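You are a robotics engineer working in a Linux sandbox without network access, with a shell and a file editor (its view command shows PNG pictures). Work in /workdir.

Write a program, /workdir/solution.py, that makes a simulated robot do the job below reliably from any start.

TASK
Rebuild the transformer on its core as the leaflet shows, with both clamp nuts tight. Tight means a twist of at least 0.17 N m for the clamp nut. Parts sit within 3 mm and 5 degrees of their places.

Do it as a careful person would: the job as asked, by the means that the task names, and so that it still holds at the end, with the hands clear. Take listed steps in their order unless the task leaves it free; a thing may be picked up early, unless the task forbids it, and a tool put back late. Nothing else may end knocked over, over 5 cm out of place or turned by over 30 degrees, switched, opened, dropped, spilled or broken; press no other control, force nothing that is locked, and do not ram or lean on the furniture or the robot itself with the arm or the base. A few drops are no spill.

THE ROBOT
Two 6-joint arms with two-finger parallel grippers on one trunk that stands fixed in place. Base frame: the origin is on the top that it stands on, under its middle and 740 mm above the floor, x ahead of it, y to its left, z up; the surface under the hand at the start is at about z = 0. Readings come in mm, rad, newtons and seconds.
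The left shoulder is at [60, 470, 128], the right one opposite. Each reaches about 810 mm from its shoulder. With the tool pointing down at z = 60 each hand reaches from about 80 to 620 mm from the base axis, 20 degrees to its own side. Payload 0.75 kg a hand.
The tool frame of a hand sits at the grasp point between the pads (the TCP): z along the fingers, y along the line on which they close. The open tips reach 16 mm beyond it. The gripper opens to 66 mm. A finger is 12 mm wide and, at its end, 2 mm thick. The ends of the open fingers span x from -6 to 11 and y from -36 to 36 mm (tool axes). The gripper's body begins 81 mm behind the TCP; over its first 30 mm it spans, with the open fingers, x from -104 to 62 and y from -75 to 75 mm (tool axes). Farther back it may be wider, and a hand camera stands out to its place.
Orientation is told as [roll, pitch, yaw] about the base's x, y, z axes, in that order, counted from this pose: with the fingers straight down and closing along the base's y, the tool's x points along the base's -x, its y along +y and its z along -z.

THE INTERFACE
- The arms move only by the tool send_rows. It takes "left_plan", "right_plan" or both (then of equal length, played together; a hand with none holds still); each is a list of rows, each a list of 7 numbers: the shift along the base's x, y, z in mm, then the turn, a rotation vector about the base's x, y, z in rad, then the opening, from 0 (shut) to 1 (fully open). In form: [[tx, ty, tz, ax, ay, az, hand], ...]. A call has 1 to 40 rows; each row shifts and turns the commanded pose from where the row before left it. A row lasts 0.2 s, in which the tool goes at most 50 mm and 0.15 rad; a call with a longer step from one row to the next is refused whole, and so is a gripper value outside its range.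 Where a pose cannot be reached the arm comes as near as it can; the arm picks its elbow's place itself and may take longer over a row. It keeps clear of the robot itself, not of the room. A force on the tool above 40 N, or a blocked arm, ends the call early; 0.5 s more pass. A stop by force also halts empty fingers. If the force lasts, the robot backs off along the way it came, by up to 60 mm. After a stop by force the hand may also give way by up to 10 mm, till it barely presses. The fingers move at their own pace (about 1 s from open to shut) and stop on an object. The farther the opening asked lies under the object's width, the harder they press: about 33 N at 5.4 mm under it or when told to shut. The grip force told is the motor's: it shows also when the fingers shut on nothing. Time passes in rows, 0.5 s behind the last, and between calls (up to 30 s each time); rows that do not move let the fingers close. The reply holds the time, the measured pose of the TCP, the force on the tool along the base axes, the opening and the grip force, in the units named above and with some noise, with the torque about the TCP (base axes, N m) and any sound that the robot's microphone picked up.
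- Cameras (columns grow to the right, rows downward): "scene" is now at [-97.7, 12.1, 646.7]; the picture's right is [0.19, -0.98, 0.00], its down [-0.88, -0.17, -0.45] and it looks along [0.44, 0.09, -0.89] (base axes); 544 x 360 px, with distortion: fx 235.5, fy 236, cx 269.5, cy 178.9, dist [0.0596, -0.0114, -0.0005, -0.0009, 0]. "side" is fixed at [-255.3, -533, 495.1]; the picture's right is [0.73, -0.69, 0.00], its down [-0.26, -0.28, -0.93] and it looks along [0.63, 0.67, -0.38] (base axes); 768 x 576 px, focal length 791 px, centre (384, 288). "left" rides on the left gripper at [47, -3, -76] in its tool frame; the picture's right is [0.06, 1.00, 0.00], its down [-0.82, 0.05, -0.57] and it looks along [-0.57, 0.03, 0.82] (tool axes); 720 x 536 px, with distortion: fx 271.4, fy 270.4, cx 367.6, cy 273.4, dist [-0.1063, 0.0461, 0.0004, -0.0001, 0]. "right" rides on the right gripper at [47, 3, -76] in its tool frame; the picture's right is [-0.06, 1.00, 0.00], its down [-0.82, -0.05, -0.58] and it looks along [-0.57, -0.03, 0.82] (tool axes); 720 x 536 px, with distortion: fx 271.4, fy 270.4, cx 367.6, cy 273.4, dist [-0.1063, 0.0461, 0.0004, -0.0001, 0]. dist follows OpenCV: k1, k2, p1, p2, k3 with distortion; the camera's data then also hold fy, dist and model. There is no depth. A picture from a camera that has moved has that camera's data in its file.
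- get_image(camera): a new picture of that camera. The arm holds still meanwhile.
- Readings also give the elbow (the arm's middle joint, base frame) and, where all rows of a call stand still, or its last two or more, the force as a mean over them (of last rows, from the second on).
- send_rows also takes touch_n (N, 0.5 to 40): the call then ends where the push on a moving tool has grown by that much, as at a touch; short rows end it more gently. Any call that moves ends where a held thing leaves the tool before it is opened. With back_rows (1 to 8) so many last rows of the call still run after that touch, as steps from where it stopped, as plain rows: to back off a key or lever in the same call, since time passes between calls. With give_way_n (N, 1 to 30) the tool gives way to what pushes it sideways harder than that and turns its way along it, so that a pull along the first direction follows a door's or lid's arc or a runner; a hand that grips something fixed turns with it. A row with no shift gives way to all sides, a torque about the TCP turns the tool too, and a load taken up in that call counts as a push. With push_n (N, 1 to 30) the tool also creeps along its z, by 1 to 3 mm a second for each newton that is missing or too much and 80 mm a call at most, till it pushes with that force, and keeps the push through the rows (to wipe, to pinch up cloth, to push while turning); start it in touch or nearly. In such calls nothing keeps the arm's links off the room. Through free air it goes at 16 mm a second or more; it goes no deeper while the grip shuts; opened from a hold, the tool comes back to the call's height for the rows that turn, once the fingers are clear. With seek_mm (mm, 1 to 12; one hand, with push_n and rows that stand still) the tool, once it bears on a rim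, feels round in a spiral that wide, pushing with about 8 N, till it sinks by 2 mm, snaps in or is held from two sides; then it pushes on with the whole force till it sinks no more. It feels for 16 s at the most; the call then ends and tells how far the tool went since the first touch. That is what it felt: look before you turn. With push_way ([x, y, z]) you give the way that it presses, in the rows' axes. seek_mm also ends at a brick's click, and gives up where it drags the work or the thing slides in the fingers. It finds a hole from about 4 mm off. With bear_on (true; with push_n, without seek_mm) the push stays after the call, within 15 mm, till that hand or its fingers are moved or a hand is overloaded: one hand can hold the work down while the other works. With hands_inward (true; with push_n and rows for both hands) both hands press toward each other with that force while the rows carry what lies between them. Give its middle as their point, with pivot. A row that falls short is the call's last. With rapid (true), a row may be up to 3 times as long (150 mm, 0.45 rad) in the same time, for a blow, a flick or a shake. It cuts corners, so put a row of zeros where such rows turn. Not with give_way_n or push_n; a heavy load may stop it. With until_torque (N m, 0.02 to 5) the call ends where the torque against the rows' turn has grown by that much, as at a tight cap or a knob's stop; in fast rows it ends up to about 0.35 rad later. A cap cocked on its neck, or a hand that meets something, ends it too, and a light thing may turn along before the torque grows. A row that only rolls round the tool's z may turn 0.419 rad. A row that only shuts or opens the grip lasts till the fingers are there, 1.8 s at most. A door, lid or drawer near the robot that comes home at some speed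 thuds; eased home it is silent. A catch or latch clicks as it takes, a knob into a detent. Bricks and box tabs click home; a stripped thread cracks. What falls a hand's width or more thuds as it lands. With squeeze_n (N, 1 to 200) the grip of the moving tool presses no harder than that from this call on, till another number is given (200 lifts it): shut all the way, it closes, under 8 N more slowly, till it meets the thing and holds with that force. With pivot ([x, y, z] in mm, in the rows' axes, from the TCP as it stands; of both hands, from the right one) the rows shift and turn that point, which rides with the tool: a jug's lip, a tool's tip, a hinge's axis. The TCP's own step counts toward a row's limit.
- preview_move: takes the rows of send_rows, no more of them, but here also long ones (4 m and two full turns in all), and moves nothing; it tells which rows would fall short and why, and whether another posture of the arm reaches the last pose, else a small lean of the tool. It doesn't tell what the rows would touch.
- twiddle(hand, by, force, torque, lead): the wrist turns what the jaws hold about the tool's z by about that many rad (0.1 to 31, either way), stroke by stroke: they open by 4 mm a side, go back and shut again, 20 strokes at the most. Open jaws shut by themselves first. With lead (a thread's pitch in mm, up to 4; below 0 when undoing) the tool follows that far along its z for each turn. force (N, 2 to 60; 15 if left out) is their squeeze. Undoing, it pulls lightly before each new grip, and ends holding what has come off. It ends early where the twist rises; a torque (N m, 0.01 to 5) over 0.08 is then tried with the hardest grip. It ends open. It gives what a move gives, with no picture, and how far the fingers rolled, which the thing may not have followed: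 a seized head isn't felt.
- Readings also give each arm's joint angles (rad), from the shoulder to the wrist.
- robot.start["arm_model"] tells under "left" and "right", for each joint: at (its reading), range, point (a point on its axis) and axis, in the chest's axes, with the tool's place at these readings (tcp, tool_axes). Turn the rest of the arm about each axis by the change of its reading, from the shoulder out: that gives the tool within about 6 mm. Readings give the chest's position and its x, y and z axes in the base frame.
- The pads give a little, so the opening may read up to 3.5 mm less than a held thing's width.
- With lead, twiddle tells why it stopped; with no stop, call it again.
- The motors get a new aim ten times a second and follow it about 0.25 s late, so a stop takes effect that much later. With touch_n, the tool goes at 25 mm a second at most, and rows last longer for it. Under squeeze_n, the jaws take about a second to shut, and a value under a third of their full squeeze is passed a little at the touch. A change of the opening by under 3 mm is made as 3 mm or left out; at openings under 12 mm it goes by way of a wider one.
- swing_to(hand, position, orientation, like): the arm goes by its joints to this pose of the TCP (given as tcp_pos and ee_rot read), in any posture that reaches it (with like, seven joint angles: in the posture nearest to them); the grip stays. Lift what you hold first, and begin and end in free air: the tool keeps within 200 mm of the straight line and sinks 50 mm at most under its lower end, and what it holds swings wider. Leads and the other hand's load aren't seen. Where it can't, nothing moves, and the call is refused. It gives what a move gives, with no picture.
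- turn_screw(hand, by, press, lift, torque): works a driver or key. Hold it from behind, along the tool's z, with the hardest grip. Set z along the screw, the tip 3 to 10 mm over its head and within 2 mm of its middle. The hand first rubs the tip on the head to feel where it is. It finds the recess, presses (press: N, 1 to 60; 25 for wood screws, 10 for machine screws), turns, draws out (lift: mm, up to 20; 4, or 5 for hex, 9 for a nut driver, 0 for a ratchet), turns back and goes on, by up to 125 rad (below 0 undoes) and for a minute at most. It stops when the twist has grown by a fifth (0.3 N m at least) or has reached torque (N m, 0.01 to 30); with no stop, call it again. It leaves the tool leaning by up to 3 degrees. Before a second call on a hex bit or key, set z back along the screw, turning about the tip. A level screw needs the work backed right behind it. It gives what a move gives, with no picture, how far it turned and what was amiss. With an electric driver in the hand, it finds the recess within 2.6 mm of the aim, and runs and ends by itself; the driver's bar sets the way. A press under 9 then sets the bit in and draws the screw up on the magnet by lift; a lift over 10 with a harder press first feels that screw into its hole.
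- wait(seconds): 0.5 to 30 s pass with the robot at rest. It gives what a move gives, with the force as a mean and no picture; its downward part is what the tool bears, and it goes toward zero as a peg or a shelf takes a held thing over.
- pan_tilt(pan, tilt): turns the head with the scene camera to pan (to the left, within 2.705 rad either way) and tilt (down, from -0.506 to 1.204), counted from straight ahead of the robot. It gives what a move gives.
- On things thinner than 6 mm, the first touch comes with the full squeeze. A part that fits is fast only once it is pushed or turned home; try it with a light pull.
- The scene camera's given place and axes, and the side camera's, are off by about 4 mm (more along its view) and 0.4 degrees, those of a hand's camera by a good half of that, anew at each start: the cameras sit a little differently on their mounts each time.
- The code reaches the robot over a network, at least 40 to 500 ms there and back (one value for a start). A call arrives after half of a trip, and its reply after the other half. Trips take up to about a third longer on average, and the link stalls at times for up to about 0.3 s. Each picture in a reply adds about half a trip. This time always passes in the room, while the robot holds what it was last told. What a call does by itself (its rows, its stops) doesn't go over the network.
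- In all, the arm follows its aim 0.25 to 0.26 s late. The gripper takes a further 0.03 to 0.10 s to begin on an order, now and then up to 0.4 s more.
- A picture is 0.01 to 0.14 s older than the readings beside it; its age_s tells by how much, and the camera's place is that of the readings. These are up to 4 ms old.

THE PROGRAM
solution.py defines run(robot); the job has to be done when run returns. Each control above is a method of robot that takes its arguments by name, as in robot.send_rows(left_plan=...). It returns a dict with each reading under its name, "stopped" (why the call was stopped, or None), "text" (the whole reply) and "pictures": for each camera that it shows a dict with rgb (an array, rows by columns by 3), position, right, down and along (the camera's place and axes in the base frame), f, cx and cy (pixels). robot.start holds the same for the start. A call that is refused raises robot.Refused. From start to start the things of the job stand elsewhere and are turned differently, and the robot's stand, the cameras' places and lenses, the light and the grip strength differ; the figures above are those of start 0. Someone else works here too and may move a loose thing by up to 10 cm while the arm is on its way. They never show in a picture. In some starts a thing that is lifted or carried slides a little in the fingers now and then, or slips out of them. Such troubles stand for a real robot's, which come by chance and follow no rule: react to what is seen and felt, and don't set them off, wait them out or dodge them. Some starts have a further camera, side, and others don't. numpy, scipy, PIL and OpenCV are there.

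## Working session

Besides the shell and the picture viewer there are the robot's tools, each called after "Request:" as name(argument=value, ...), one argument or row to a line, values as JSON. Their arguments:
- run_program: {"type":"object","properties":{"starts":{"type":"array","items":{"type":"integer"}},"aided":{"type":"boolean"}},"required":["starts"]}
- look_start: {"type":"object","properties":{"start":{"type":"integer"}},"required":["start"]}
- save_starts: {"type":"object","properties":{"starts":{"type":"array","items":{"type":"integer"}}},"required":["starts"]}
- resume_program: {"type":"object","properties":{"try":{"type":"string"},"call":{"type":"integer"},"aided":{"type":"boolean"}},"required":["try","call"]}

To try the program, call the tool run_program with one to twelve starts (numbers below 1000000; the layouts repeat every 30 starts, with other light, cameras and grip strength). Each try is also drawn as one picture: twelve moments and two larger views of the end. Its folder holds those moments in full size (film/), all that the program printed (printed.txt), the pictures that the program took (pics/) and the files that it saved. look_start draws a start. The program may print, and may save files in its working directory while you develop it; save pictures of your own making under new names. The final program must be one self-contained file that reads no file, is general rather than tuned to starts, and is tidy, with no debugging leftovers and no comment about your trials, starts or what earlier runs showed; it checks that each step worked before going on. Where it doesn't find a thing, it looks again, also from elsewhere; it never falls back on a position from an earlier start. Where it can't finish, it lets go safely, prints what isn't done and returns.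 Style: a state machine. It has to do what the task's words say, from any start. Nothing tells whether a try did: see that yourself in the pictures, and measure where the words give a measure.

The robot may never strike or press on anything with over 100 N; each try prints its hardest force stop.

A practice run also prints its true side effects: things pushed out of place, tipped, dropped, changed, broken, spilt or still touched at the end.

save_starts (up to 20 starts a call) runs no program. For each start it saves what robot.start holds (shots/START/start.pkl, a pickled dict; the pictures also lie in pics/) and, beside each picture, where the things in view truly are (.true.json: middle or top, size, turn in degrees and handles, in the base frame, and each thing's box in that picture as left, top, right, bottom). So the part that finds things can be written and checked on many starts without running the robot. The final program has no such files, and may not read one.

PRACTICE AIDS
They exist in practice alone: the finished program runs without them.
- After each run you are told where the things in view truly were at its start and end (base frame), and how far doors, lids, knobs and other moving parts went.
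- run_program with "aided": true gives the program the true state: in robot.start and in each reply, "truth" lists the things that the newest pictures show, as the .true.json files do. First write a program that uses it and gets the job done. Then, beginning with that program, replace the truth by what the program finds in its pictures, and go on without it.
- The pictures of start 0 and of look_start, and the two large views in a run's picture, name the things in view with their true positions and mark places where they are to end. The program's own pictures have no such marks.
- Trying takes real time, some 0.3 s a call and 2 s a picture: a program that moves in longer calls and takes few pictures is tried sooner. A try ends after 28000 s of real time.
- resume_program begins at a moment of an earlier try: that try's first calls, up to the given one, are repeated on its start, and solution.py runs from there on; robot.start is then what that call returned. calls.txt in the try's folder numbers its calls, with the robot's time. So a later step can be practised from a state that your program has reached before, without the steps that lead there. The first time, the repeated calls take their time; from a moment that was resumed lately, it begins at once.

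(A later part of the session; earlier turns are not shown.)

```bash
cd /workdir && cat tools/t67.py; for s in 5; do echo START $s; awk '/== RUN_NUT/{f=1} f' runs/041_start$s/dev.txt | grep -E "^==|!!|roll \[[0-9]\.[0-9]+\] .*at|STROKE|nut on core|judge" | grep -v "roll \[0.[12]" | cut -c1-190 | sed -n 1,110p; done
```

```text
import sys,glob;sys.path.insert(0,'/workdir/tools')
from dev import *
def turns(d):
    L=[x for x in readlog(d) if x[0]!='note'];S={}
    for n in range(1,len(L)):
        k,kw,r=L[n]
        if 'truth' not in r:continue
        core=[t for t in r['truth'] if 'core' in t['name']]
        if not core:continue
        c=core[0];a=np.radians(c['yaw']);u=np.array([np.cos(a),np.sin(a)])
        for t in r['truth']:
            if t['name']!='clamp nut':continue
            x=(np.array(t['centre'][:2])-c['centre'][:2])@u;y=np.cross(np.r_[u,0],np.r_[np.array(t['centre'][:2])-c['centre'][:2],0])[2]
            if abs(abs(x)-68)>4 or abs(y)>4 or not 100<t['centre'][2]<114.5:continue
            yaw=t['yaw']-c['yaw'];s=S.setdefault(np.sign(x),dict(last=yaw,tot=0,tr=[],n0=n,z0=t['centre'][2]))
            roll=0
            if k=='send_rows':
                h=[a for a in kw if a.endswith('plan')][0][:-5]
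                if np.linalg.norm(np.array(t['centre'][:2])-r[h+'_tcp_pos'][:2])<30 and r[h+'_opening']<26:
                    roll=np.degrees(r[h+'_joint angles'][6]-L[n-1][2].get(h+'_joint angles',r[h+'_joint angles'])[6]);roll=abs(roll)
            dy=(s['last']-yaw-roll*0.8+180)%360-180+roll*0.8
            s['tot']+=dy;s['last']=yaw;s['tr'].append((n,s['tot'],t['centre'][2]))
    return S
for d in sum((sorted(glob.glob('/workdir/runs/%s_start*'%a)) for a in sys.argv[1:]),[]):
    for side,s in turns(d).items():
        tr=np.array(s['tr']);lo=(tr[:,2]-0.5+tr[:,1]/360)[tr[:,1]>200].max(initial=0);hi=(tr[:,2]+0.5+tr[:,1]/360)[tr[:,1]>200].min(initial=999)
        print(d[-11:],'%+d'%side,'c%d'%s['n0'],'total %.0f deg'%s['tot'],'end z in %.2f..%.2f'%(lo-s['tot']/360,hi-s['tot']/360))
START 5
== RUN_NUT call 394 680s t=671 
    roll [3.03]  at 2.79 [354.1 -29.4 120.8] F [2 3 7] tw 0.03 lead 0.011 ore 53/83/0 bar 92/83/0 nut 109/56/0 op 22.9 
    nut on core [-68.1    0.32 102.49]
    roll [5.59]  at 2.79 [353.1 -31.6 120.4] F [7 8 9] tw 0.05 lead 0.012 ore 53/83/0 bar 92/83/0 nut 109/96/0 op 23.2 
    nut on core [-67.98   0.33 101.63]
    roll [5.6]  at 2.80 [352.8 -30.4 121.7] F [ 0  0 -1] tw 0.02 lead 0.003 ore 53/83/0 bar 92/83/0 nut 108/136/0 op 23.2 
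    nut on core [-67.95   0.4  100.95]
    roll [5.6]  at 2.79 [350.3 -32.4 122.7] F [-4 -7 -3] tw 0.04 lead 0.006 ore 53/82/0 bar 92/82/0 nut 107/176/0 op 22.9 
    nut on core [-68.07   0.42 100.72]
    roll [5.6]  at 2.79 [350.7 -30.5 122.2] F [-2  0 -3] tw 0.02 lead 0.011 ore 53/82/0 bar 92/82/0 nut 106/-144/0 op 22.9 
    nut on core [-68.12   0.31  99.39]
    roll [5.6]  at 2.79 [350.3 -32.7 117.6] F [4 5 8] tw 0.02 lead 0.007 ore 53/82/0 bar 92/82/0 nut 105/-104/0 op 23.2 
    nut on core [-68.19   0.27  98.23]
    roll [5.6]  at 2.79 [350.6 -31.3 118.2] F [ 9 12 -1] tw 0.07 lead 0.007 ore 53/82/0 bar 92/82/0 nut 104/-64/0 op 22.9 
    nut on core [-68.01   0.28  97.61]
    roll [4.14]  at 1.33 [349.8 -31.4 119.3] F [-4 -6 -8] tw 0.03 lead 0.012 ore 53/81/0 bar 94/81/2 nut 103/60/0 op 23.2 
== CHECK call 491 853s t=847 
    judge nut True [-0.5  0.1 -1. ]
== PLAN call 492 855s t=847 
== TAKE call 492 855s t=847 ('left', 'nut', '', array([219.,  62.]), 'lean 0', 'seat', '0.0')
== CARRY call 504 872s t=872 
!! CARRY: the part slipped out of the fingers
== RECOVER call 505 874s t=874 
== SURVEY call 508 877s t=879 
== PLAN call 510 881s t=884 
== IDENTIFY call 510 881s t=884 
== PLAN call 516 897s t=902 
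== TAKE call 516 898s t=902 ('left', 'nut', '', array([213.,  64.]), 'lean 0', 'seat', '0.0')
== CARRY call 525 909s t=919 
== ALIGN call 528 916s t=925 
== INSERT call 534 926s t=932 
    judge nut True [0.  0.1 5.9]
== RUN_NUT call 548 952s t=951 
    roll [2.49]  at 2.80 [372.2 102.5 122.4] F [ 9 -9  9] tw -0.01 lead 0.009 ore 53/81/0 bar 94/82/2 nut 110/128/0 nut 103/60/0 op 22.9 
    nut on core [ 68.01   0.29 101.85]
    roll [5.61]  at 2.79 [367.8 104.6 123.2] F [ 0 -2  0] tw 0.06 lead 0.007 ore 53/82/0 bar 94/82/2 nut 109/167/0 nut 103/61/0 op 22.9 
    nut on core [ 67.92   0.61 101.86]
    roll [5.59]  at 2.78 [368.2 104.5 121.6] F [-3  4  3] tw 0.07 lead 0.015 ore 53/82/0 bar 93/82/2 nut 108/-153/0 nut 104/61/0 op 23.2 
    nut on core [ 68.02   0.42 100.7 ]
    roll [5.59] STOP at -0.43 [368.5 104.4 121.6] F [ 4 -4  5] tw -0.15 lead 0.000 ore 53/83/0 bar 93/82/2 nut 107/72/0 nut 104/61/0 op 22.9 
    nut on core [ 67.98   0.59 100.57]
    roll [5.6] STOP at -2.69 [367.7 105.5 121.1] F [ 1 -3  4] tw -0.13 lead 0.000 ore 53/83/0 bar 93/82/2 nut 107/66/0 nut 104/61/0 op 23.2 
    nut on core [ 68.12   0.51 100.12]
    roll [5.6] STOP at -1.74 [368.7 105.4 120.3] F [ 2 -2  5] tw -0.20 lead 0.000 ore 53/83/0 bar 93/82/2 nut 107/6/0 nut 104/61/0 op 22.9 
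    nut on core [68.18  0.33 99.98]
    roll [5.6] STOP at -1.57 [367.8 104.6 120.4] F [ 3 -3  3] tw -0.19 lead 0.000 ore 53/83/0 bar 93/82/1 nut 107/-63/0 nut 104/61/0 op 22.9 
    nut on core [67.97  0.45 99.96]
    roll [5.6] STOP at -2.71 [367.7 105.2 122.1] F [ 3 -4  4] tw -0.15 lead 0.000 ore 53/83/0 bar 93/82/1 nut 107/-67/0 nut 104/61/0 op 23.2 
    nut on core [68.04  0.34 99.84]
    roll [5.59] STOP at -2.68 [367.6 105.1 120.4] F [0 0 1] tw -0.15 lead 0.000 ore 53/83/0 bar 93/82/1 nut 107/-71/0 nut 104/61/0 op 23.2 
    nut on core [68.07  0.4  99.63]
    roll [5.6] STOP at -2.70 [367.3 106.7 117.8] F [-2  2  2] tw -0.10 lead 0.000 ore 53/83/0 bar 93/82/1 nut 107/-75/0 nut 104/61/0 op 22.9 
    nut on core [68.11  0.39 99.6 ]
    roll [5.6] STOP at -2.66 [367.6 105.6 120.8] F [ 3 -3  2] tw -0.21 lead 0.000 ore 53/83/0 bar 93/82/1 nut 107/-83/0 nut 104/61/0 op 23.2 
    nut on core [68.13  0.26 99.67]
    roll [5.6] STOP at -2.71 [367.8 105.  119.9] F [ 1 -1  1] tw -0.15 lead 0.000 ore 53/83/0 bar 93/82/1 nut 107/-88/0 nut 104/61/0 op 22.9 
    nut on core [68.08  0.38 99.46]
    roll [5.6] STOP at -2.38 [367.8 106.5 120.6] F [-1  2  0] tw -0.17 lead 0.000 ore 53/83/0 bar 93/82/1 nut 107/-110/0 nut 104/61/0 op 22.9 
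    nut on core [68.11  0.33 99.83]
    roll [5.6] STOP at -2.73 [367.8 105.3 120.9] F [0 0 1] tw -0.15 lead 0.000 ore 53/83/0 bar 93/82/1 nut 107/-114/0 nut 104/61/0 op 23.2 
    nut on core [68.1   0.39 99.73]
    roll [5.59] STOP at -2.71 [367.9 104.5 120. ] F [ 1 -1  1] tw -0.14 lead 0.000 ore 53/83/0 bar 93/82/1 nut 107/-118/0 nut 104/61/0 op 22.9 
    nut on core [68.11  0.35 99.6 ]
    roll [5.59] STOP at -2.71 [367.6 105.5 121.4] F [ 2 -2  4] tw -0.15 lead 0.000 ore 53/83/0 bar 93/82/1 nut 107/-122/0 nut 104/62/0 op 22.9 
    nut on core [68.09  0.37 99.84]
!! RUN_NUT: the nut doesn't run down
== RECOVER call 737 1248s t=1236 
== SURVEY call 740 1253s t=1241 
== PLAN call 742 1257s t=1245 
== TAKE call 742 1257s t=1245 ('left', 'nut', '', array([368., 104.]), 'lean 0', 'seat', '0.1')
== RUN_NUT call 752 1271s t=1263 
    nut on core [68.09  0.35 99.45]
    roll [5.6] STOP at -2.72 [367.5 106.  121.1] F [-1  1  1] tw -0.22 lead 0.000 ore 53/83/0 bar 93/82/1 nut 107/-126/0 nut 104/62/0 op 22.9 
    nut on core [67.99  0.5  99.46]
    roll [5.61] STOP at -2.73 [367.4 106.1 120.6] F [ 1 -1  4] tw -0.20 lead 0.000 ore 53/83/0 bar 93/82/1 nut 107/-126/0 nut 104/62/0 op 22.9 
    nut on core [68.09  0.37 99.41]
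    roll [5.59] STOP at -2.70 [367.5 106.3 120.5] F [0 2 1] tw -0.17 lead 0.000 ore 53/83/0 bar 93/82/1 nut 107/-127/0 nut 104/62/0 op 22.9 
    nut on core [68.03  0.5  99.68]
    roll [5.6] STOP at -2.74 [367.8 105.1 120.8] F [ 3 -2  4] tw -0.18 lead 0.000 ore 53/83/0 bar 93/82/1 nut 107/-125/0 nut 104/62/0 op 22.9 
    nut on core [68.09  0.4  99.43]
    roll [5.6] STOP at -2.70 [367.7 105.3 120.9] F [-2  2  1] tw -0.14 lead 0.000 ore 53/83/0 bar 93/82/1 nut 107/-127/0 nut 104/62/0 op 22.9 
    nut on core [68.    0.37 99.89]
    roll [5.6] STOP at -2.73 [367.6 105.3 121.2] F [ 1 -2  3] tw -0.19 lead 0.000 ore 53/83/0 bar 93/82/1 nut 107/-126/0 nut 104/62/0 op 22.9 
    nut on core [68.14  0.4  99.41]
    roll [5.6] STOP at -2.72 [367.5 106.  121.2] F [-3  3  0] tw -0.19 lead 0.000 ore 53/83/0 bar 93/82/1 nut 107/-126/0 nut 104/62/0 op 22.9 
    nut on core [68.17  0.32 99.57]
    roll [5.6] STOP at -2.71 [367.6 105.3 120.9] F [ 2 -1  3] tw -0.20 lead 0.000 ore 53/83/0 bar 93/82/1 nut 107/-127/0 nut 104/62/0 op 22.9 
    nut on core [68.11  0.37 99.45]
    roll [5.6] STOP at -2.72 [367.9 105.2 120.8] F [-5  5  0] tw -0.21 lead 0.000 ore 53/83/0 bar 93/82/1 nut 107/-126/0 nut 104/62/0 op 22.9 
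    nut on core [68.14  0.38 99.41]
    roll [5.6] STOP at -2.71 [367.6 105.8 121.1] F [ 4 -4  5] tw -0.21 lead 0.000 ore 53/83/0 bar 93/82/1 nut 107/-127/0 nut 104/62/0 op 22.9 
    nut on core [68.07  0.28 99.54]
    roll [5.59] STOP at -2.70 [367.6 105.9 119.5] F [0 2 2] tw -0.20 lead 0.000 ore 53/83/0 bar 93/83/1 nut 107/-127/0 nut 104/62/0 op 22.9 
    nut on core [68.02  0.31 99.57]
    roll [5.6] STOP at -2.70 [368.  105.2 121.1] F [ 4 -4  3] tw -0.17 lead 0.000 ore 53/83/0 bar 93/83/1 nut 107/-127/0 nut 104/62/0 op 22.9 
    nut on core [68.09  0.32 99.81]
    roll [5.6] STOP at -2.71 [367.6 105.6 120. ] F [0 1 3] tw -0.15 lead 0.000 ore 53/83/0 bar 93/83/1 nut 107/-127/0 nut 104/62/0 op 22.9 
    nut on core [68.    0.32 99.76]
    roll [5.61] STOP at -2.72 [368.  104.2 121.9] F [ 2 -2  2] tw -0.15 lead 0.000 ore 53/83/0 bar 93/83/1 nut 107/-127/0 nut 104/62/0 op 22.9 
    nut on core [68.16  0.34 99.54]
    roll [5.59] STOP at -2.72 [367.7 104.9 120.5] F [0 0 1] tw -0.18 lead 0.000 ore 53/83/0 bar 93/83/1 nut 107/-126/0 nut 104/62/0 op 22.9 
    nut on core [68.05  0.36 99.58]
!! RUN_NUT: the nut doesn't run down
== RECOVER call 952 1526s t=1539 
== SURVEY call 955 1531s t=1543 
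== PLAN call 957 1534s t=1547 
== TAKE call 957 1534s t=1547 ('left', 'nut', '', array([368., 104.]), 'lean 0', 'seat', '0.1')
== RUN_NUT call 968 1547s t=1566 
    roll [2.01] STOP at 0.88 [368.2 105.9 119. ] F [1 1 4] tw -0.19 lead 0.000 ore 53/83/0 bar 93/83/1 nut 107/-123/0 nut 104/62/0 op 22.9 
    nut on core [68.01  0.51 99.74]
```

```bash
cd /workdir && for s in 23 26; do echo START $s; awk '/== RUN_NUT/{f=1} f' runs/041_start$s/dev.txt | grep -E "^==|!!|roll \[[0-9]\.[0-9]+\] .*at|STROKE|nut on core|judge" | grep -v "roll \[0.[12]" | cut -c1-420 | sed -n 1,95p | grep -vE "== (PLAN|TAKE|CARRY|ALIGN|SET_DOWN|INSERT|SURVEY)"; done
```

```text
START 23
== RUN_NUT call 275 431s t=383 
    roll [2.95]  at 2.80 [278.  -81.6 122.9] F [0 2 1] tw 0.06 lead 0.002 ore 53/104/0 bar 92/-77/0 nut 109/65/0 op 23.1 
    nut on core [-67.8    0.11 102.01]
    roll [5.59]  at 2.80 [277.7 -83.7 123.5] F [ 1  2 -3] tw 0.01 lead 0.000 ore 53/104/0 bar 92/-77/0 nut 109/105/0 op 23.1 
    nut on core [-67.79   0.16 101.12]
    roll [5.6]  at 2.79 [277.8 -84.4 120.5] F [ 0 -2 -3] tw 0.04 lead 0.002 ore 53/104/0 bar 92/-77/0 nut 108/146/0 op 23.3 
    nut on core [-67.87   0.1  100.04]
    roll [5.59]  at 2.80 [277.8 -83.3 121.3] F [-2 -3 -6] tw 0.11 lead 0.000 ore 53/103/0 bar 92/-77/0 nut 107/-173/0 op 23.1 
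    nut on core [-67.85   0.13  99.35]
    roll [5.59]  at 2.80 [277.6 -83.9 119.2] F [ 3  4 -1] tw 0.03 lead 0.002 ore 53/103/0 bar 92/-77/0 nut 106/-133/0 op 23.1 
    nut on core [-67.8    0.15  98.23]
    roll [5.59]  at 2.80 [277.6 -83.4 117.4] F [-3 -6  0] tw 0.01 lead 0.002 ore 53/103/0 bar 92/-77/0 nut 105/-92/0 op 23.3 
    nut on core [-67.89   0.13  97.63]
    roll [4.16]  at 1.36 [278.1 -82.9 117.6] F [4 7 0] tw -0.00 lead 0.004 ore 53/103/0 bar 92/-77/0 nut 104/29/0 op 23.1 
== CHECK call 360 558s t=512 
    judge nut True [-0.1 -0.1 -0.2]
    judge nut True [0.  0.1 6. ]
== RUN_NUT call 397 605s t=557 
    roll [2.66]  at 2.79 [246.1  48.8 119.7] F [ 2 -4  4] tw 0.05 lead 0.001 ore 53/103/0 bar 92/-77/0 nut 110/-93/0 nut 104/29/0 op 22.9 
    nut on core [ 68.01   0.25 101.46]
    roll [5.6]  at 2.79 [245.3  50.  123. ] F [-1 -1 -2] tw 0.06 lead 0.002 ore 53/103/0 bar 92/-77/0 nut 109/-54/0 nut 104/29/0 op 23.3 
    nut on core [ 68.05   0.27 100.59]
    roll [5.61]  at 2.80 [245.   50.2 120. ] F [1 0 1] tw 0.07 lead 0.002 ore 53/103/0 bar 92/-77/0 nut 108/-14/0 nut 104/29/0 op 23.3 
    nut on core [67.97  0.24 99.56]
    roll [5.6]  at 2.80 [245.   50.6 119.5] F [0 1 4] tw 0.06 lead 0.001 ore 53/103/0 bar 92/-77/0 nut 107/26/0 nut 104/29/0 op 23.1 
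    nut on core [68.04  0.26 98.35]
    roll [5.6]  at 2.80 [245.1  50.  119. ] F [ 1 -4 -2] tw 0.05 lead 0.001 ore 53/103/0 bar 92/-77/0 nut 106/66/0 nut 104/29/0 op 23.3 
    nut on core [68.02  0.24 97.75]
    roll [5.01]  at 2.20 [244.5  49.6 116.9] F [ 0  1 -1] tw 0.04 lead 0.000 ore 53/103/0 bar 92/-77/0 nut 105/141/0 nut 104/29/0 op 23.3 
== TIGHTEN call 452 707s t=650 
    nut on core [67.89  0.02 96.82]
    nut on core [67.9   0.03 96.47]
    nut on core [67.96 -0.03 95.95]
!! TIGHTEN: the nut doesn't hold 0.145 N m
== RECOVER call 536 916s t=784 
== RUN_NUT call 549 935s t=804 
== TIGHTEN call 550 937s t=806 
    nut on core [-67.74   0.19  96.5 ]
    nut on core [-67.7    0.2   96.36]
  STROKE right sq23 (0.145,) 27:0.05 16:0.00 4:-0.01 353:0.06 342:0.00 330:0.01 319:0.05 308:0.00 297:0.06 285:0.02 274:0.01 263:-0.01 251:-0.01 240:-0.01 229:0.04 218:0.05 207:0.00 195:0.02 184:0.02 173:0.03 161:0.04 150:-0.01 139:0.02 127:-0.00 116:0.01 105:0.01 93:0.05 82:0.05 70:0.00 59:-0.02 47:-0.00 36:0.05 25:-0.00 13:0.03 2:-0.01 350:0.03 339:0.01 328:0.05 317:-0.00 305:0.05 296:0.02 289:0.13 288:0.15 287:0.1
    nut on core [-67.65  -0.03  96.43]
  STROKE right sq23 pressed 128:0.08 117:0.08 106:0.15 95:0.12 85:0.22 w-0.6 z95.6 22 calls
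    nut on core [-67.64   0.11  96.61]
  STROKE right sq23 pressed 75:0.08 64:0.12 53:0.06 43:0.18 40:0.36 w-1.7 z95.5 20 calls
    nut on core [-67.75   0.11  96.5 ]
    nut on core [-67.73   0.25  96.16]
  STROKE right sq24 (0.17,) 40:0.13 40:0.18 40:0.20 40:0.15 40:0.19 40:0.09 40:0.12 40:0.22 w1.6 z100.0 33 calls
== CHECK call 674 1196s t=976 
    judge nut True [ 0.3 -0.1 -0.5]
== RUN_NUT call 685 1212s t=995 
== TIGHTEN call 686 1214s t=996 
    nut on core [67.92 -0.02 95.8 ]
  STROKE left sq23 (0.145,) 280:0.15 280:0.15 280:0.11 280:0.18 280:0.14 280:0.10 280:0.18 280:0.12 280:0.12 280:0.14 280:0.17 w0.4 z100.5 24 calls
    nut on core [67.73  0.24 96.29]
  STROKE left sq23 pressed 270:0.17 259:0.17 249:0.24 238:0.19 230:0.21 w-1.0 z96.0 17 calls
    nut on core [67.82 -0.1  96.59]
  STROKE left sq23 pressed 221:0.17 210:0.14 200:0.23 196:0.25 192:0.26 w-3.1 z96.0 19 calls
    nut on core [67.8  -0.13 96.02]
  STROKE left sq23 (0.17,) 192:0.18 192:0.15 192:0.13 192:0.20 192:0.23 w-4.0 z98.7 13 calls
== CHECK call 762 1394s t=1102 
    judge nut True [-0.3  0.1 -0.7]
== FINISH call 763 1395s t=1102 
!! Done: all parts are seated and both nuts are tight.
START 26
== RUN_NUT call 330 538s t=495 
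    roll [2.73]  at 2.79 [ 289.9 -271.8  123. ] F [-2 -1  1] tw 0.06 lead 0.005 ore 53/74/0 bar 92/73/0 nut 110/85/0 op 22.9 
    nut on core [-68.08  -0.   101.84]
    roll [5.6]  at 2.81 [ 287.9 -272.7  121.9] F [ 2  0 -4] tw 0.02 lead 0.001 ore 53/73/0 bar 92/73/0 nut 109/124/0 op 23.2 
    nut on core [-68.     0.23 101.35]
    roll [5.6]  at 2.80 [ 287.8 -272.4  121.5] F [ 2  1 -5] tw 0.07 lead 0.003 ore 53/73/0 bar 92/73/0 nut 108/164/0 op 23.2 
    nut on core [-68.06   0.14 100.11]
    roll [5.6]  at 2.80 [ 287.6 -272.6  119.1] F [ 0  0 -1] tw 0.00 lead 0.002 ore 53/73/0 bar 92/73/0 nut 107/-156/0 op 22.9 
    nut on core [-68.2    0.17  99.02]
    roll [5.59]  at 2.80 [ 287.3 -273.6  119.7] F [ 3  2 -3] tw 0.10 lead 0.005 ore 53/73/0 bar 92/73/0 nut 106/-117/0 op 23.2 
    nut on core [-68.23   0.15  98.03]
    roll [5.6]  at 2.80 [ 287.4 -273.3  117.7] F [1 0 1] tw 0.01 lead 0.006 ore 53/73/0 bar 92/73/0 nut 105/-76/0 op 23.2 
    nut on core [-68.03   0.21  97.38]
    roll [2.67]  at -0.12 [ 288.6 -271.   116.9] F [8 8 4] tw 0.00 lead 0.000 ore 53/73/0 bar 92/73/0 nut 105/131/0 op 22.9 
== CHECK call 396 664s t=608 
    judge nut True [ 0.3 -0.   0.2]
    judge nut True [0.4 0.1 5.1]
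== RUN_NUT call 447 737s t=678 
    roll [3.07]  at 2.79 [ 329.8 -142.2  123. ] F [-5 -5  0] tw 0.01 lead 0.009 ore 53/73/0 bar 92/73/0 nut 109/-95/0 nut 105/131/0 op 23.2 
    nut on core [ 67.81   0.02 101.83]
    roll [5.6]  at 2.80 [ 329.2 -143.6  120.4] F [ 0 -1  2] tw -0.02 lead 0.002 ore 53/73/0 bar 92/73/0 nut 109/-56/0 nut 105/131/0 op 22.9 
    nut on core [ 67.81   0.07 101.07]
    roll [5.6]  at 2.80 [ 328.9 -143.4  119.6] F [-2 -4  1] tw 0.05 lead 0.004 ore 53/73/0 bar 92/73/0 nut 108/-17/0 nut 105/131/0 op 23.2 
    nut on core [ 67.8    0.01 100.15]
    roll [5.6]  at 2.80 [ 329.1 -143.2  120. ] F [-1 -3  0] tw 0.06 lead 0.005 ore 53/73/0 bar 92/73/0 nut 107/23/0 nut 105/131/0 op 23.2 
    nut on core [67.76  0.02 99.23]
    roll [5.6]  at 2.80 [ 329.  -143.4  117.8] F [ 0 -2  0] tw 0.06 lead 0.007 ore 53/73/0 bar 92/73/0 nut 106/63/0 nut 105/131/0 op 22.9 
    nut on core [67.75  0.04 98.3 ]
    roll [5.59]  at 2.80 [ 329.1 -142.6  116.2] F [-2 -4 -1] tw 0.03 lead 0.000 ore 53/73/0 bar 92/73/0 nut 105/103/0 nut 105/131/0 op 23.2 
    nut on core [67.69  0.02 97.25]
    roll [2.51]  at -0.30 [ 329.5 -141.3  115.6] F [2 1 4] tw 0.04 lead 0.004 ore 53/73/0 bar 92/73/0 nut 105/-40/0 nut 105/131/0 op 23.2 
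== TIGHTEN call 501 862s t=778 
    nut on core [68.    0.14 96.9 ]
    nut on core [67.96  0.15 96.4 ]
    nut on core [68.02  0.12 96.11]
    nut on core [67.99  0.14 96.16]
!! TIGHTEN: the nut doesn't hold 0.145 N m
== RECOVER call 595 1098s t=924 
== RUN_NUT call 608 1117s t=942 
== TIGHTEN call 609 1119s t=943 
    nut on core [-67.89   0.11  97.17]
    nut on core [-67.83   0.1   96.8 ]
  STROKE right sq20 (0.145,) 236:0.01 224:0.03 213:0.04 201:-0.01 190:0.03 178:0.01 166:0.03 155:0.06 143:0.05 132:0.04 120:0.06 109:0.02 97:0.05 86:-0.02 74:0.02 63:0.01 51:-0.00 40:0.02 29:0.03 17:0.07 6:0.05 355:0.06 344:0.08 333:0.13 332:0.11 330:0.10 329:0.14 328:0.11 327:0.13 326:0.14 325:0.14 324:0.11 323:0.14 323:0.11 322:0.13 322:0.09 321:0.12 320:0.12 320:0.13 319:0.14 319:0.05 318:0.06 317:0.19 317:0.16 31
    nut on core [-67.78  -0.03  96.65]
  STROKE right sq19 pressed 181:0.14 171:0.14 160:0.23 150:0.26 149:0.34 w-1.4 z95.5 17 calls
    nut on core [-67.78  -0.1   96.62]
  STROKE right sq18 pressed 149:0.29 149:0.21 149:0.33 149:0.41 w-3.3 z95.5 18 calls
    nut on core [-67.72  -0.04  96.57]
  STROKE right sq18 pressed 149:0.27 149:0.29 149:0.32 149:0.43 w-3.6 z95.5 14 calls
    nut on core [-67.86   0.08  96.56]
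    nut on core [-67.84   0.14  96.48]
  STROKE right sq19 (0.17,) 150:0.16 150:0.19 150:0.11 150:0.18 150:0.13 150:0.16 150:0.17 150:0.11 150:0.17 149:0.22 w-3.0 z98.0 27 calls
== CHECK call 732 1436s t=1126 
    judge nut True [ 0.2 -0.1  0. ]
== RUN_NUT call 744 1448s t=1139 
== TIGHTEN call 745 1451s t=1140 
    nut on core [68.06  0.18 96.03]
  STROKE right sq18 (0.145,) 314:0.16 314:0.20 314:0.17 w1.1 z100.2 17 calls
    roll [0.98]  at 0.05 [ 330.1 -141.1  133.8] F [ 4  4 -2] tw -0.01 lead 0.005 ore 53/73/0 bar 92/73/0 nut 104/27/0 nut 104/-138/0 op 44.3 
    nut on core [68.02 -0.01 96.59]
  STROKE right sq19 pressed 304:0.10 293:0.16 283:0.19 274:0.19 266:0.14 w-2.1 z95.4 15 calls
    nut on core [67.91  0.   96.57]
  STROKE right sq20 pressed 256:0.11 246:0.10 236:0.22 230:0.21 223:0.19 w-2.8 z95.5 16 calls
    nut on core [68.04  0.11 96.14]
    nut on core [68.04  0.08 96.1 ]
  STROKE right sq19 (0.17,) 223:0.16 223:0.18 223:0.12 223:0.15 223:0.10 223:0.10 223:0.21 223:0.16 223:0.13 223:0.14 223:0.12 223:0.15 223:0.13 223:0.13 223:0.14 223:0.13 223:0.12 223:0.18 w-0.2 z97.1 43 calls
== CHECK call 839 1645s t=1271 
    judge nut True [ 0.  -0.2 -0.7]
== RUN_NUT call 848 1656s t=1281 
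== TIGHTEN call 849 1657s t=1282 
    nut on core [-67.9    0.13  96.68]
  STROKE right sq33 (0.24,) 149:0.24 149:0.20 149:0.25 149:0.19 149:0.27 149:0.17 149:0.29 149:0.21 149:0.19 149:0.22 149:0.28 w0.4 z97.6 19 calls
== CHECK call 871 1708s t=1315 
    judge nut True [ 0.1 -0.2 -0.2]
== RUN_NUT call 880 1719s t=1326 
== TIGHTEN call 881 1721s t=1327 
    nut on core [68.11  0.15 96.05]
    nut on core [68.1   0.15 96.13]
```

```bash
cd /workdir && ls runs | sed 's/_start.*//' | sort | uniq -c | tail -15; sed -i "s/'end z in %.2f..%.2f'%(lo-s\['tot'\]\/360,hi-s\['tot'\]\/360))/'end z in %.2f..%.2f'%(lo-s['tot']\/360,hi-s['tot']\/360),'start z %.2f..%.2f'%(lo,hi))/" tools/t67.py; time python tools/t67.py 041 033 2>&1 | tail -60
```

```text
      4 027
      1 028
     12 029
      2 030
      1 031
      1 032
     12 033
      1 034
      1 035
      1 036
      1 037
      1 038
      2 039
      1 040
     12 041
/041_start0 +1 c283 total 2161 deg end z in 103.92..103.95 start z 109.92..109.96
/041_start0 -1 c399 total 2289 deg end z in 103.51..103.87 start z 109.86..110.23
/041_start1 +1 c355 total 2434 deg end z in 103.20..103.20 start z 109.96..109.96
/041_start1 -1 c476 total 1230 deg end z in 106.50..106.83 start z 109.92..110.25
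041_start12 +1 c361 total 2149 deg end z in 103.91..104.17 start z 109.88..110.14
041_start12 -1 c480 total 2382 deg end z in 103.50..103.33 start z 110.12..109.94
041_start17 +1 c369 total 2266 deg end z in 103.53..103.97 start z 109.82..110.27
041_start17 -1 c506 total 2273 deg end z in 103.56..104.00 start z 109.88..110.32
/041_start2 +1 c283 total 2234 deg end z in 103.59..104.03 start z 109.79..110.24
/041_start2 -1 c403 total 2281 deg end z in 103.50..103.90 start z 109.84..110.23
041_start23 -1 c264 total 2250 deg end z in 103.61..103.82 start z 109.86..110.07
041_start23 +1 c394 total 2284 deg end z in 103.59..103.62 start z 109.93..109.96
041_start25 +1 c307 total 2076 deg end z in 104.21..104.19 start z 109.97..109.96
041_start25 -1 c428 total 1973 deg end z in 103.50..103.47 start z 108.98..108.95
041_start26 -1 c326 total 2179 deg end z in 103.88..103.91 start z 109.93..109.96
041_start26 +1 c443 total 2304 deg end z in 103.53..103.56 start z 109.93..109.96
041_start27 +1 c342 total 2369 deg end z in 103.50..103.39 start z 110.08..109.97
041_start27 -1 c475 total 2270 deg end z in 103.51..103.75 start z 109.81..110.05
/041_start4 -1 c332 total 2146 deg end z in 103.84..104.17 start z 109.80..110.13
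/041_start4 +1 c445 total 2288 deg end z in 103.51..103.94 start z 109.86..110.29
/041_start5 -1 c367 total 2411 deg end z in 103.50..103.25 start z 110.20..109.95
/041_start5 +1 c543 total 1918 deg end z in 104.67..104.64 start z 110.00..109.97
/041_start7 -1 c320 total 2280 deg end z in 103.51..103.91 start z 109.84..110.25
/041_start7 +1 c459 total 2014 deg end z in 103.50..103.37 start z 109.10..108.97
033_start13 +1 c316 total 2172 deg end z in 103.76..104.21 start z 109.80..110.24
033_start13 -1 c433 total 2169 deg end z in 103.84..104.11 start z 109.86..110.13
033_start14 +1 c392 total 2174 deg end z in 103.74..104.11 start z 109.78..110.15
033_start14 -1 c475 total 2199 deg end z in 103.75..104.13 start z 109.86..110.24
033_start15 -1 c332 total 2164 deg end z in 103.94..103.94 start z 109.95..109.95
033_start15 +1 c435 total 2214 deg end z in 103.68..104.03 start z 109.83..110.18
033_start16 -1 c323 total 2156 deg end z in 103.80..103.99 start z 109.79..109.97
033_start16 +1 c413 total 2208 deg end z in 103.70..104.15 start z 109.84..110.28
033_start19 -1 c359 total 2168 deg end z in 103.85..104.20 start z 109.87..110.22
033_start19 +1 c462 total 2192 deg end z in 103.78..104.15 start z 109.87..110.24
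033_start20 -1 c294 total 2160 deg end z in 103.92..103.96 start z 109.92..109.96
033_start20 +1 c374 total 2225 deg end z in 103.60..104.09 start z 109.78..110.27
033_start21 +1 c282 total 2165 deg end z in 103.83..104.19 start z 109.85..110.20
033_start21 -1 c367 total 2204 deg end z in 103.70..104.11 start z 109.82..110.24
033_start22 +1 c320 total 2168 deg end z in 103.84..104.28 start z 109.87..110.31
033_start22 -1 c412 total 2171 deg end z in 103.82..104.25 start z 109.85..110.28
033_start24 -1 c339 total 2249 deg end z in 103.58..104.04 start z 109.82..110.28
033_start24 +1 c445 total 2121 deg end z in 104.06..104.10 start z 109.95..109.99
/033_start3 +1 c289 total 2169 deg end z in 103.85..104.23 start z 109.88..110.25
/033_start3 -1 c390 total 2188 deg end z in 103.72..103.91 start z 109.80..109.98
/033_start6 +1 c393 total 2172 deg end z in 103.77..104.21 start z 109.80..110.25
/033_start6 -1 c493 total 2171 deg end z in 103.77..103.99 start z 109.80..110.02
real	0m6.190s
user	0m3.631s
sys	0m2.638s
```

```bash
cd /workdir && for s in 7 12; do echo START $s; grep -E "!!|STROKE|FULL|== TIGHTEN" runs/041_start$s/dev.txt | cut -c1-330 | sed -n 1,26p; done; echo START 17; grep -E "!!|STROKE|FULL|== TIGHTEN" runs/041_start17/dev.txt | cut -c1-500
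```

```text
START 7
!! the clamp bar rests on the rim
!! TAKE: the nut isn't where it was
== TIGHTEN call 539 889s t=833 
  STROKE left sq20 (0.145,) 182:0.05 171:0.03 159:0.02 148:0.04 136:0.04 125:-0.01 113:0.01 102:0.04 91:0.07 79:0.04 68:0.05 57:0.07 47:0.15 46:0.06 45:0.07 45:0.12 44:0.07 44:0.10 43:0.12 43:0.11 42:0.04 42:0.13 41:0.11 41:0.04 40:0.10 40:0.11 40:0.10 40:0.15 39:0.14 39:0.07 39:0.09 38:0.12 38:0.11 38:0.10 37:0.11 37:0.05 37:0.
  STROKE left sq19 pressed 25:0.08 14:0.12 3:0.10 352:0.04 341:0.08 w-1.3 z95.0 15 calls
  STROKE left sq20 pressed 340:0.11 w3.5 z95.1 16 calls
  STROKE left sq18 pressed 340:0.10 330:0.09 321:0.13 w2.7 z94.9 14 calls
!! TIGHTEN: the nut doesn't hold 0.17 N m
== TIGHTEN call 875 1550s t=1307 
  STROKE right sq19 (0.145,) 321:0.08 321:0.13 321:0.02 321:0.08 321:0.12 321:0.10 321:0.08 321:0.03 321:0.07 321:0.17 321:0.05 321:0.11 321:0.05 321:0.07 321:0.09 321:0.10 321:0.09 321:0.13 321:0.06 321:0.10 321:0.06 321:0.05 321:0.16 321:0.11 321:0.08 321:0.03 321:0.04 321:0.13 321:0.12 321:0.11 321:0.02 321:0.11 321:0.18 321:
  STROKE right sq20 pressed 292:0.10 282:0.14 271:0.23 260:0.19 254:0.29 w-0.4 z95.8 15 calls
  STROKE right sq19 pressed 254:0.18 254:0.16 254:0.15 254:0.19 254:0.24 w0.0 z95.9 18 calls
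!! TIGHTEN: the nut doesn't hold 0.17 N m
== TIGHTEN call 1157 2170s t=1723 
  STROKE right sq18 (0.145,) 255:0.12 255:0.09 255:0.13 255:0.14 255:0.08 255:0.07 255:0.09 255:0.11 255:0.15 255:0.08 255:0.15 255:0.15 255:0.12 255:0.12 255:0.12 255:0.10 255:0.14 255:0.12 254:0.10 254:0.16 254:0.16 254:0.18 254:0.20 254:0.13 254:0.04 254:0.14 254:0.17 254:0.07 254:0.14 254:0.17 254:0.12 254:0.08 254:0.10 254:
  STROKE right sq19 pressed 254:0.23 254:0.33 254:0.29 w-3.7 z95.6 16 calls
  STROKE right sq20 pressed 254:0.19 254:0.26 254:0.21 254:0.16 254:0.24 w1.9 z95.7 18 calls
  STROKE right sq18 pressed 254:0.24 254:0.28 254:0.29 w-3.6 z95.7 15 calls
  STROKE right sq20 (0.17,) 254:0.17 254:0.08 254:0.09 254:0.14 254:0.13 254:0.13 254:0.09 254:0.08 254:0.10 254:0.15 254:0.12 254:0.12 254:0.10 254:0.16 254:0.10 254:0.07 254:0.09 254:0.11 254:0.06 254:0.01 254:0.07 254:0.17 254:0.08 254:0.05 254:0.11 254:0.12 254:0.09 254:0.12 254:0.15 254:0.13 254:0.16 254:0.09 254:0.10 254:0
== TIGHTEN call 1370 2678s t=2040 
  STROKE left sq18 (0.145,) 324:0.10 324:0.05 324:0.04 324:0.13 324:0.05 324:0.12 324:0.12 324:0.09 324:0.11 324:0.02 324:0.08 324:0.02 324:0.12 324:0.09 324:0.09 324:0.07 324:0.10 324:0.06 324:0.16 324:0.12 324:0.12 324:0.08 324:0.09 324:0.08 324:0.15 324:0.12 324:0.09 324:0.08 324:0.10 324:0.12 324:0.13 324:0.10 324:0.08 324:0
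  STROKE left sq19 pressed 315:0.13 304:0.15 294:0.10 284:0.16 276:0.12 w0.3 z94.9 14 calls
  STROKE left sq19 pressed 276:0.08 w3.0 z95.1 17 calls
  STROKE left sq19 pressed 275:0.12 268:0.20 w2.6 z94.8 14 calls
  STROKE left sq20 pressed 263:0.17 254:0.14 245:0.21 234:0.24 228:0.19 w1.9 z94.9 16 calls
!! TIGHTEN: the nut doesn't hold 0.17 N m
START 12
== TIGHTEN call 562 881s t=840 
  STROKE left sq19 (0.145,) 238:0.06 226:0.01 215:0.03 203:0.07 192:0.04 181:0.03 169:0.01 158:0.06 146:0.03 135:0.07 123:-0.00 112:0.03 100:0.06 89:0.03 77:0.01 66:0.05 54:0.03 43:0.01 32:0.04 20:0.04 9:0.06 358:0.03 347:0.05 335:-0.00 323:0.01 312:0.06 301:0.06 290:0.04 279:0.04 273:0.09 272:0.11 271:0.12 270:0.10 269:0.08 268
  STROKE left sq19 pressed 254:0.07 244:0.16 233:0.19 222:0.17 211:0.15 w0.7 z95.8 15 calls
  STROKE left sq18 pressed 201:0.08 190:0.11 179:0.13 169:0.18 158:0.16 w-0.6 z95.4 15 calls
!! TIGHTEN: the nut doesn't hold 0.17 N m
== TIGHTEN call 852 1496s t=1256 
  STROKE left sq19 (0.145,) 158:0.12 158:0.12 158:0.15 158:0.14 158:0.15 158:0.09 158:0.14 158:0.17 158:0.14 158:0.07 158:0.11 158:0.12 158:0.14 158:0.18 158:0.13 158:0.12 158:0.07 158:0.18 158:0.15 158:0.08 158:0.11 158:0.11 158:0.10 158:0.19 158:0.14 158:0.05 158:0.15 158:0.15 158:0.07 158:0.12 158:0.07 158:0.15 158:0.05 158:0
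  STROKE left sq19 pressed 156:0.12 148:0.14 138:0.13 w3.0 z95.3 13 calls
  STROKE left sq17 pressed 133:0.10 123:0.16 112:0.13 103:0.14 94:0.23 w1.5 z95.3 16 calls
  STROKE left sq18 pressed 93:0.10 92:0.15 w4.5 z95.3 13 calls
!! TIGHTEN: the nut doesn't hold 0.17 N m
== TIGHTEN call 1059 1885s t=1548 
  STROKE left sq17 (0.145,) 93:0.08 93:0.05 93:0.08 93:0.06 93:0.11 93:0.08 93:0.05 93:0.00 93:0.07 93:0.12 93:0.07 93:0.05 93:0.04 93:0.04 93:0.10 93:0.07 93:0.05 93:0.04 93:0.06 93:-0.00 93:0.00 93:0.07 93:0.04 93:0.04 93:0.04 93:0.06 93:0.09 93:0.05 93:0.09 93:0.07 93:0.05 93:0.07 93:0.05 93:0.06 93:0.11 93:0.10 93:0.02 93:0.
  STROKE left sq18 pressed 84:0.18 w2.6 z95.0 12 calls
  STROKE left sq20 pressed 79:0.17 71:0.09 71:0.17 71:0.23 w2.7 z95.0 15 calls
  STROKE left sq19 pressed 71:0.16 71:0.20 w4.4 z95.1 12 calls
  STROKE left sq19 pressed 71:0.17 71:0.23 w4.2 z95.1 12 calls
  STROKE left sq20 (0.17,) 71:0.13 71:0.10 71:0.12 71:0.07 71:0.13 71:0.18 71:0.17 71:0.14 71:0.12 71:0.16 71:0.12 71:0.15 71:0.13 71:0.19 71:0.17 71:0.11 71:0.09 71:0.07 71:0.21 71:0.10 71:0.12 71:0.07 71:0.15 71:0.07 71:0.10 71:0.12 71:0.08 71:0.11 71:0.18 w-4.1 z100.3 78 calls
== TIGHTEN call 1249 2278s t=1811 
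  STROKE left sq19 (0.145,) 193:0.11 193:0.15 193:0.09 193:0.08 193:0.15 193:0.10 193:0.08 193:0.13 193:0.13 192:0.11 192:0.03 192:0.15 192:0.19 192:0.11 192:0.13 192:0.09 192:0.15 192:0.19 192:0.10 192:0.11 192:0.04 192:0.12 192:0.22 w-2.6 z101.0 65 calls
  STROKE left sq19 pressed 190:0.08 180:0.11 w2.6 z96.3 12 calls
  STROKE left sq19 pressed 173:0.10 162:0.13 151:0.13 141:0.19 130:0.23 w2.4 z96.2 20 calls
  STROKE left sq20 pressed 119:0.10 108:0.08 97:0.08 86:0.12 75:0.13 w-0.2 z96.1 19 calls
  STROKE left sq19 (0.17,) 75:0.16 75:0.15 75:0.10 75:0.14 75:0.23 75:0.09 75:0.14 75:0.07 75:0.10 75:0.16 75:0.08 75:0.09 75:0.08 75:0.11 75:0.16 75:0.11 75:0.11 75:-0.03 75:0.16 75:0.16 75:0.11 75:0.13 75:0.21 75:0.13 75:0.19 w0.9 z98.6 68 calls
== TIGHTEN call 1450 2683s t=2088 
  FULL GRIP TEST
START 17
== TIGHTEN call 587 926s t=905 
  STROKE left sq21 (0.145,) 283:0.05 271:0.05 260:0.03 248:0.04 237:0.05 226:0.11 222:0.14 222:0.09 222:0.12 222:0.18 222:0.13 221:0.22 218:0.24 w-2.5 z96.5 21 calls
  STROKE left sq21 pressed 208:0.14 197:0.17 186:0.16 175:0.14 164:0.15 w0.6 z95.5 16 calls
  STROKE left sq21 pressed 156:0.12 146:0.11 135:0.11 125:0.10 114:0.17 w1.4 z95.3 14 calls
  STROKE left sq21 (0.17,) 114:0.20 114:0.15 114:0.19 114:0.15 114:0.14 114:0.21 w-1.9 z100.6 17 calls
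== TIGHTEN call 677 1122s t=1040 
  STROKE right sq21 (0.145,) 281:0.13 281:0.10 281:0.17 281:0.18 281:0.14 281:0.14 281:0.07 281:0.18 w0.2 z101.5 22 calls
  STROKE right sq21 pressed 270:0.09 259:0.08 248:0.07 238:0.12 226:0.16 w0.7 z95.8 23 calls
  STROKE right sq22 pressed 222:0.10 215:0.17 207:0.09 w2.7 z96.0 17 calls
  STROKE right sq21 pressed 198:0.10 187:0.09 176:0.13 166:0.14 155:0.20 w0.5 z95.8 24 calls
  STROKE right sq21 (0.17,) 155:0.18 155:0.20 155:0.14 155:0.16 155:0.19 w1.5 z100.5 28 calls
!! Done: all parts are seated and both nuts are tight.
```

```bash
cd /workdir && cat tools/t66.py; python tools/t66.py 2>&1 | tail -20
```

```text
import sys,glob;sys.path.insert(0,'/workdir/tools')
from dev import *
seen={}
for d in sorted(glob.glob('/workdir/runs/0*_start*')):
    s=int(d.split('start')[-1])
    if s in seen:continue
    try:L=[x for x in readlog(d) if x[0]!='note']
    except Exception as e:continue
    f={h:[r[h+'_finger_force'] for k,kw,r in L if isinstance(r,dict) and h+'_finger_force' in r and r[h+'_finger_force']>15] for h in('left','right')}
    if f['left'] or f['right']:seen[s]=[round(float(np.median(v)),1) if v else None for v in f.values()]
for s in sorted(seen):print(s,seen[s],end='; ')
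0 [32.9, 33.1]; 1 [22.6, 22.6]; 2 [27.0, 26.9]; 3 [22.9, 22.9]; 4 [32.9, 33.0]; 5 [33.0, 32.9]; 6 [32.0, 32.0]; 7 [32.9, 33.0]; 8 [27.9, 28.0]; 9 [29.0, 28.9]; 10 [28.0, None]; 11 [27.9, 28.0]; 12 [33.0, 32.9]; 13 [23.0, 23.0]; 14 [32.9, 33.0]; 15 [33.0, 32.9]; 16 [27.0, 27.0]; 17 [20.8, 20.9]; 18 [25.0, 25.0]; 19 [28.9, None]; 20 [30.9, 30.7]; 21 [22.0, 22.0]; 22 [24.0, 24.0]; 23 [23.0, 22.9]; 24 [33.0, 32.9]; 25 [31.8, 31.8]; 26 [32.8, 32.5]; 27 [32.3, 32.8]; 28 [22.9, 23.0]; 29 [22.0, 22.1]; 
```

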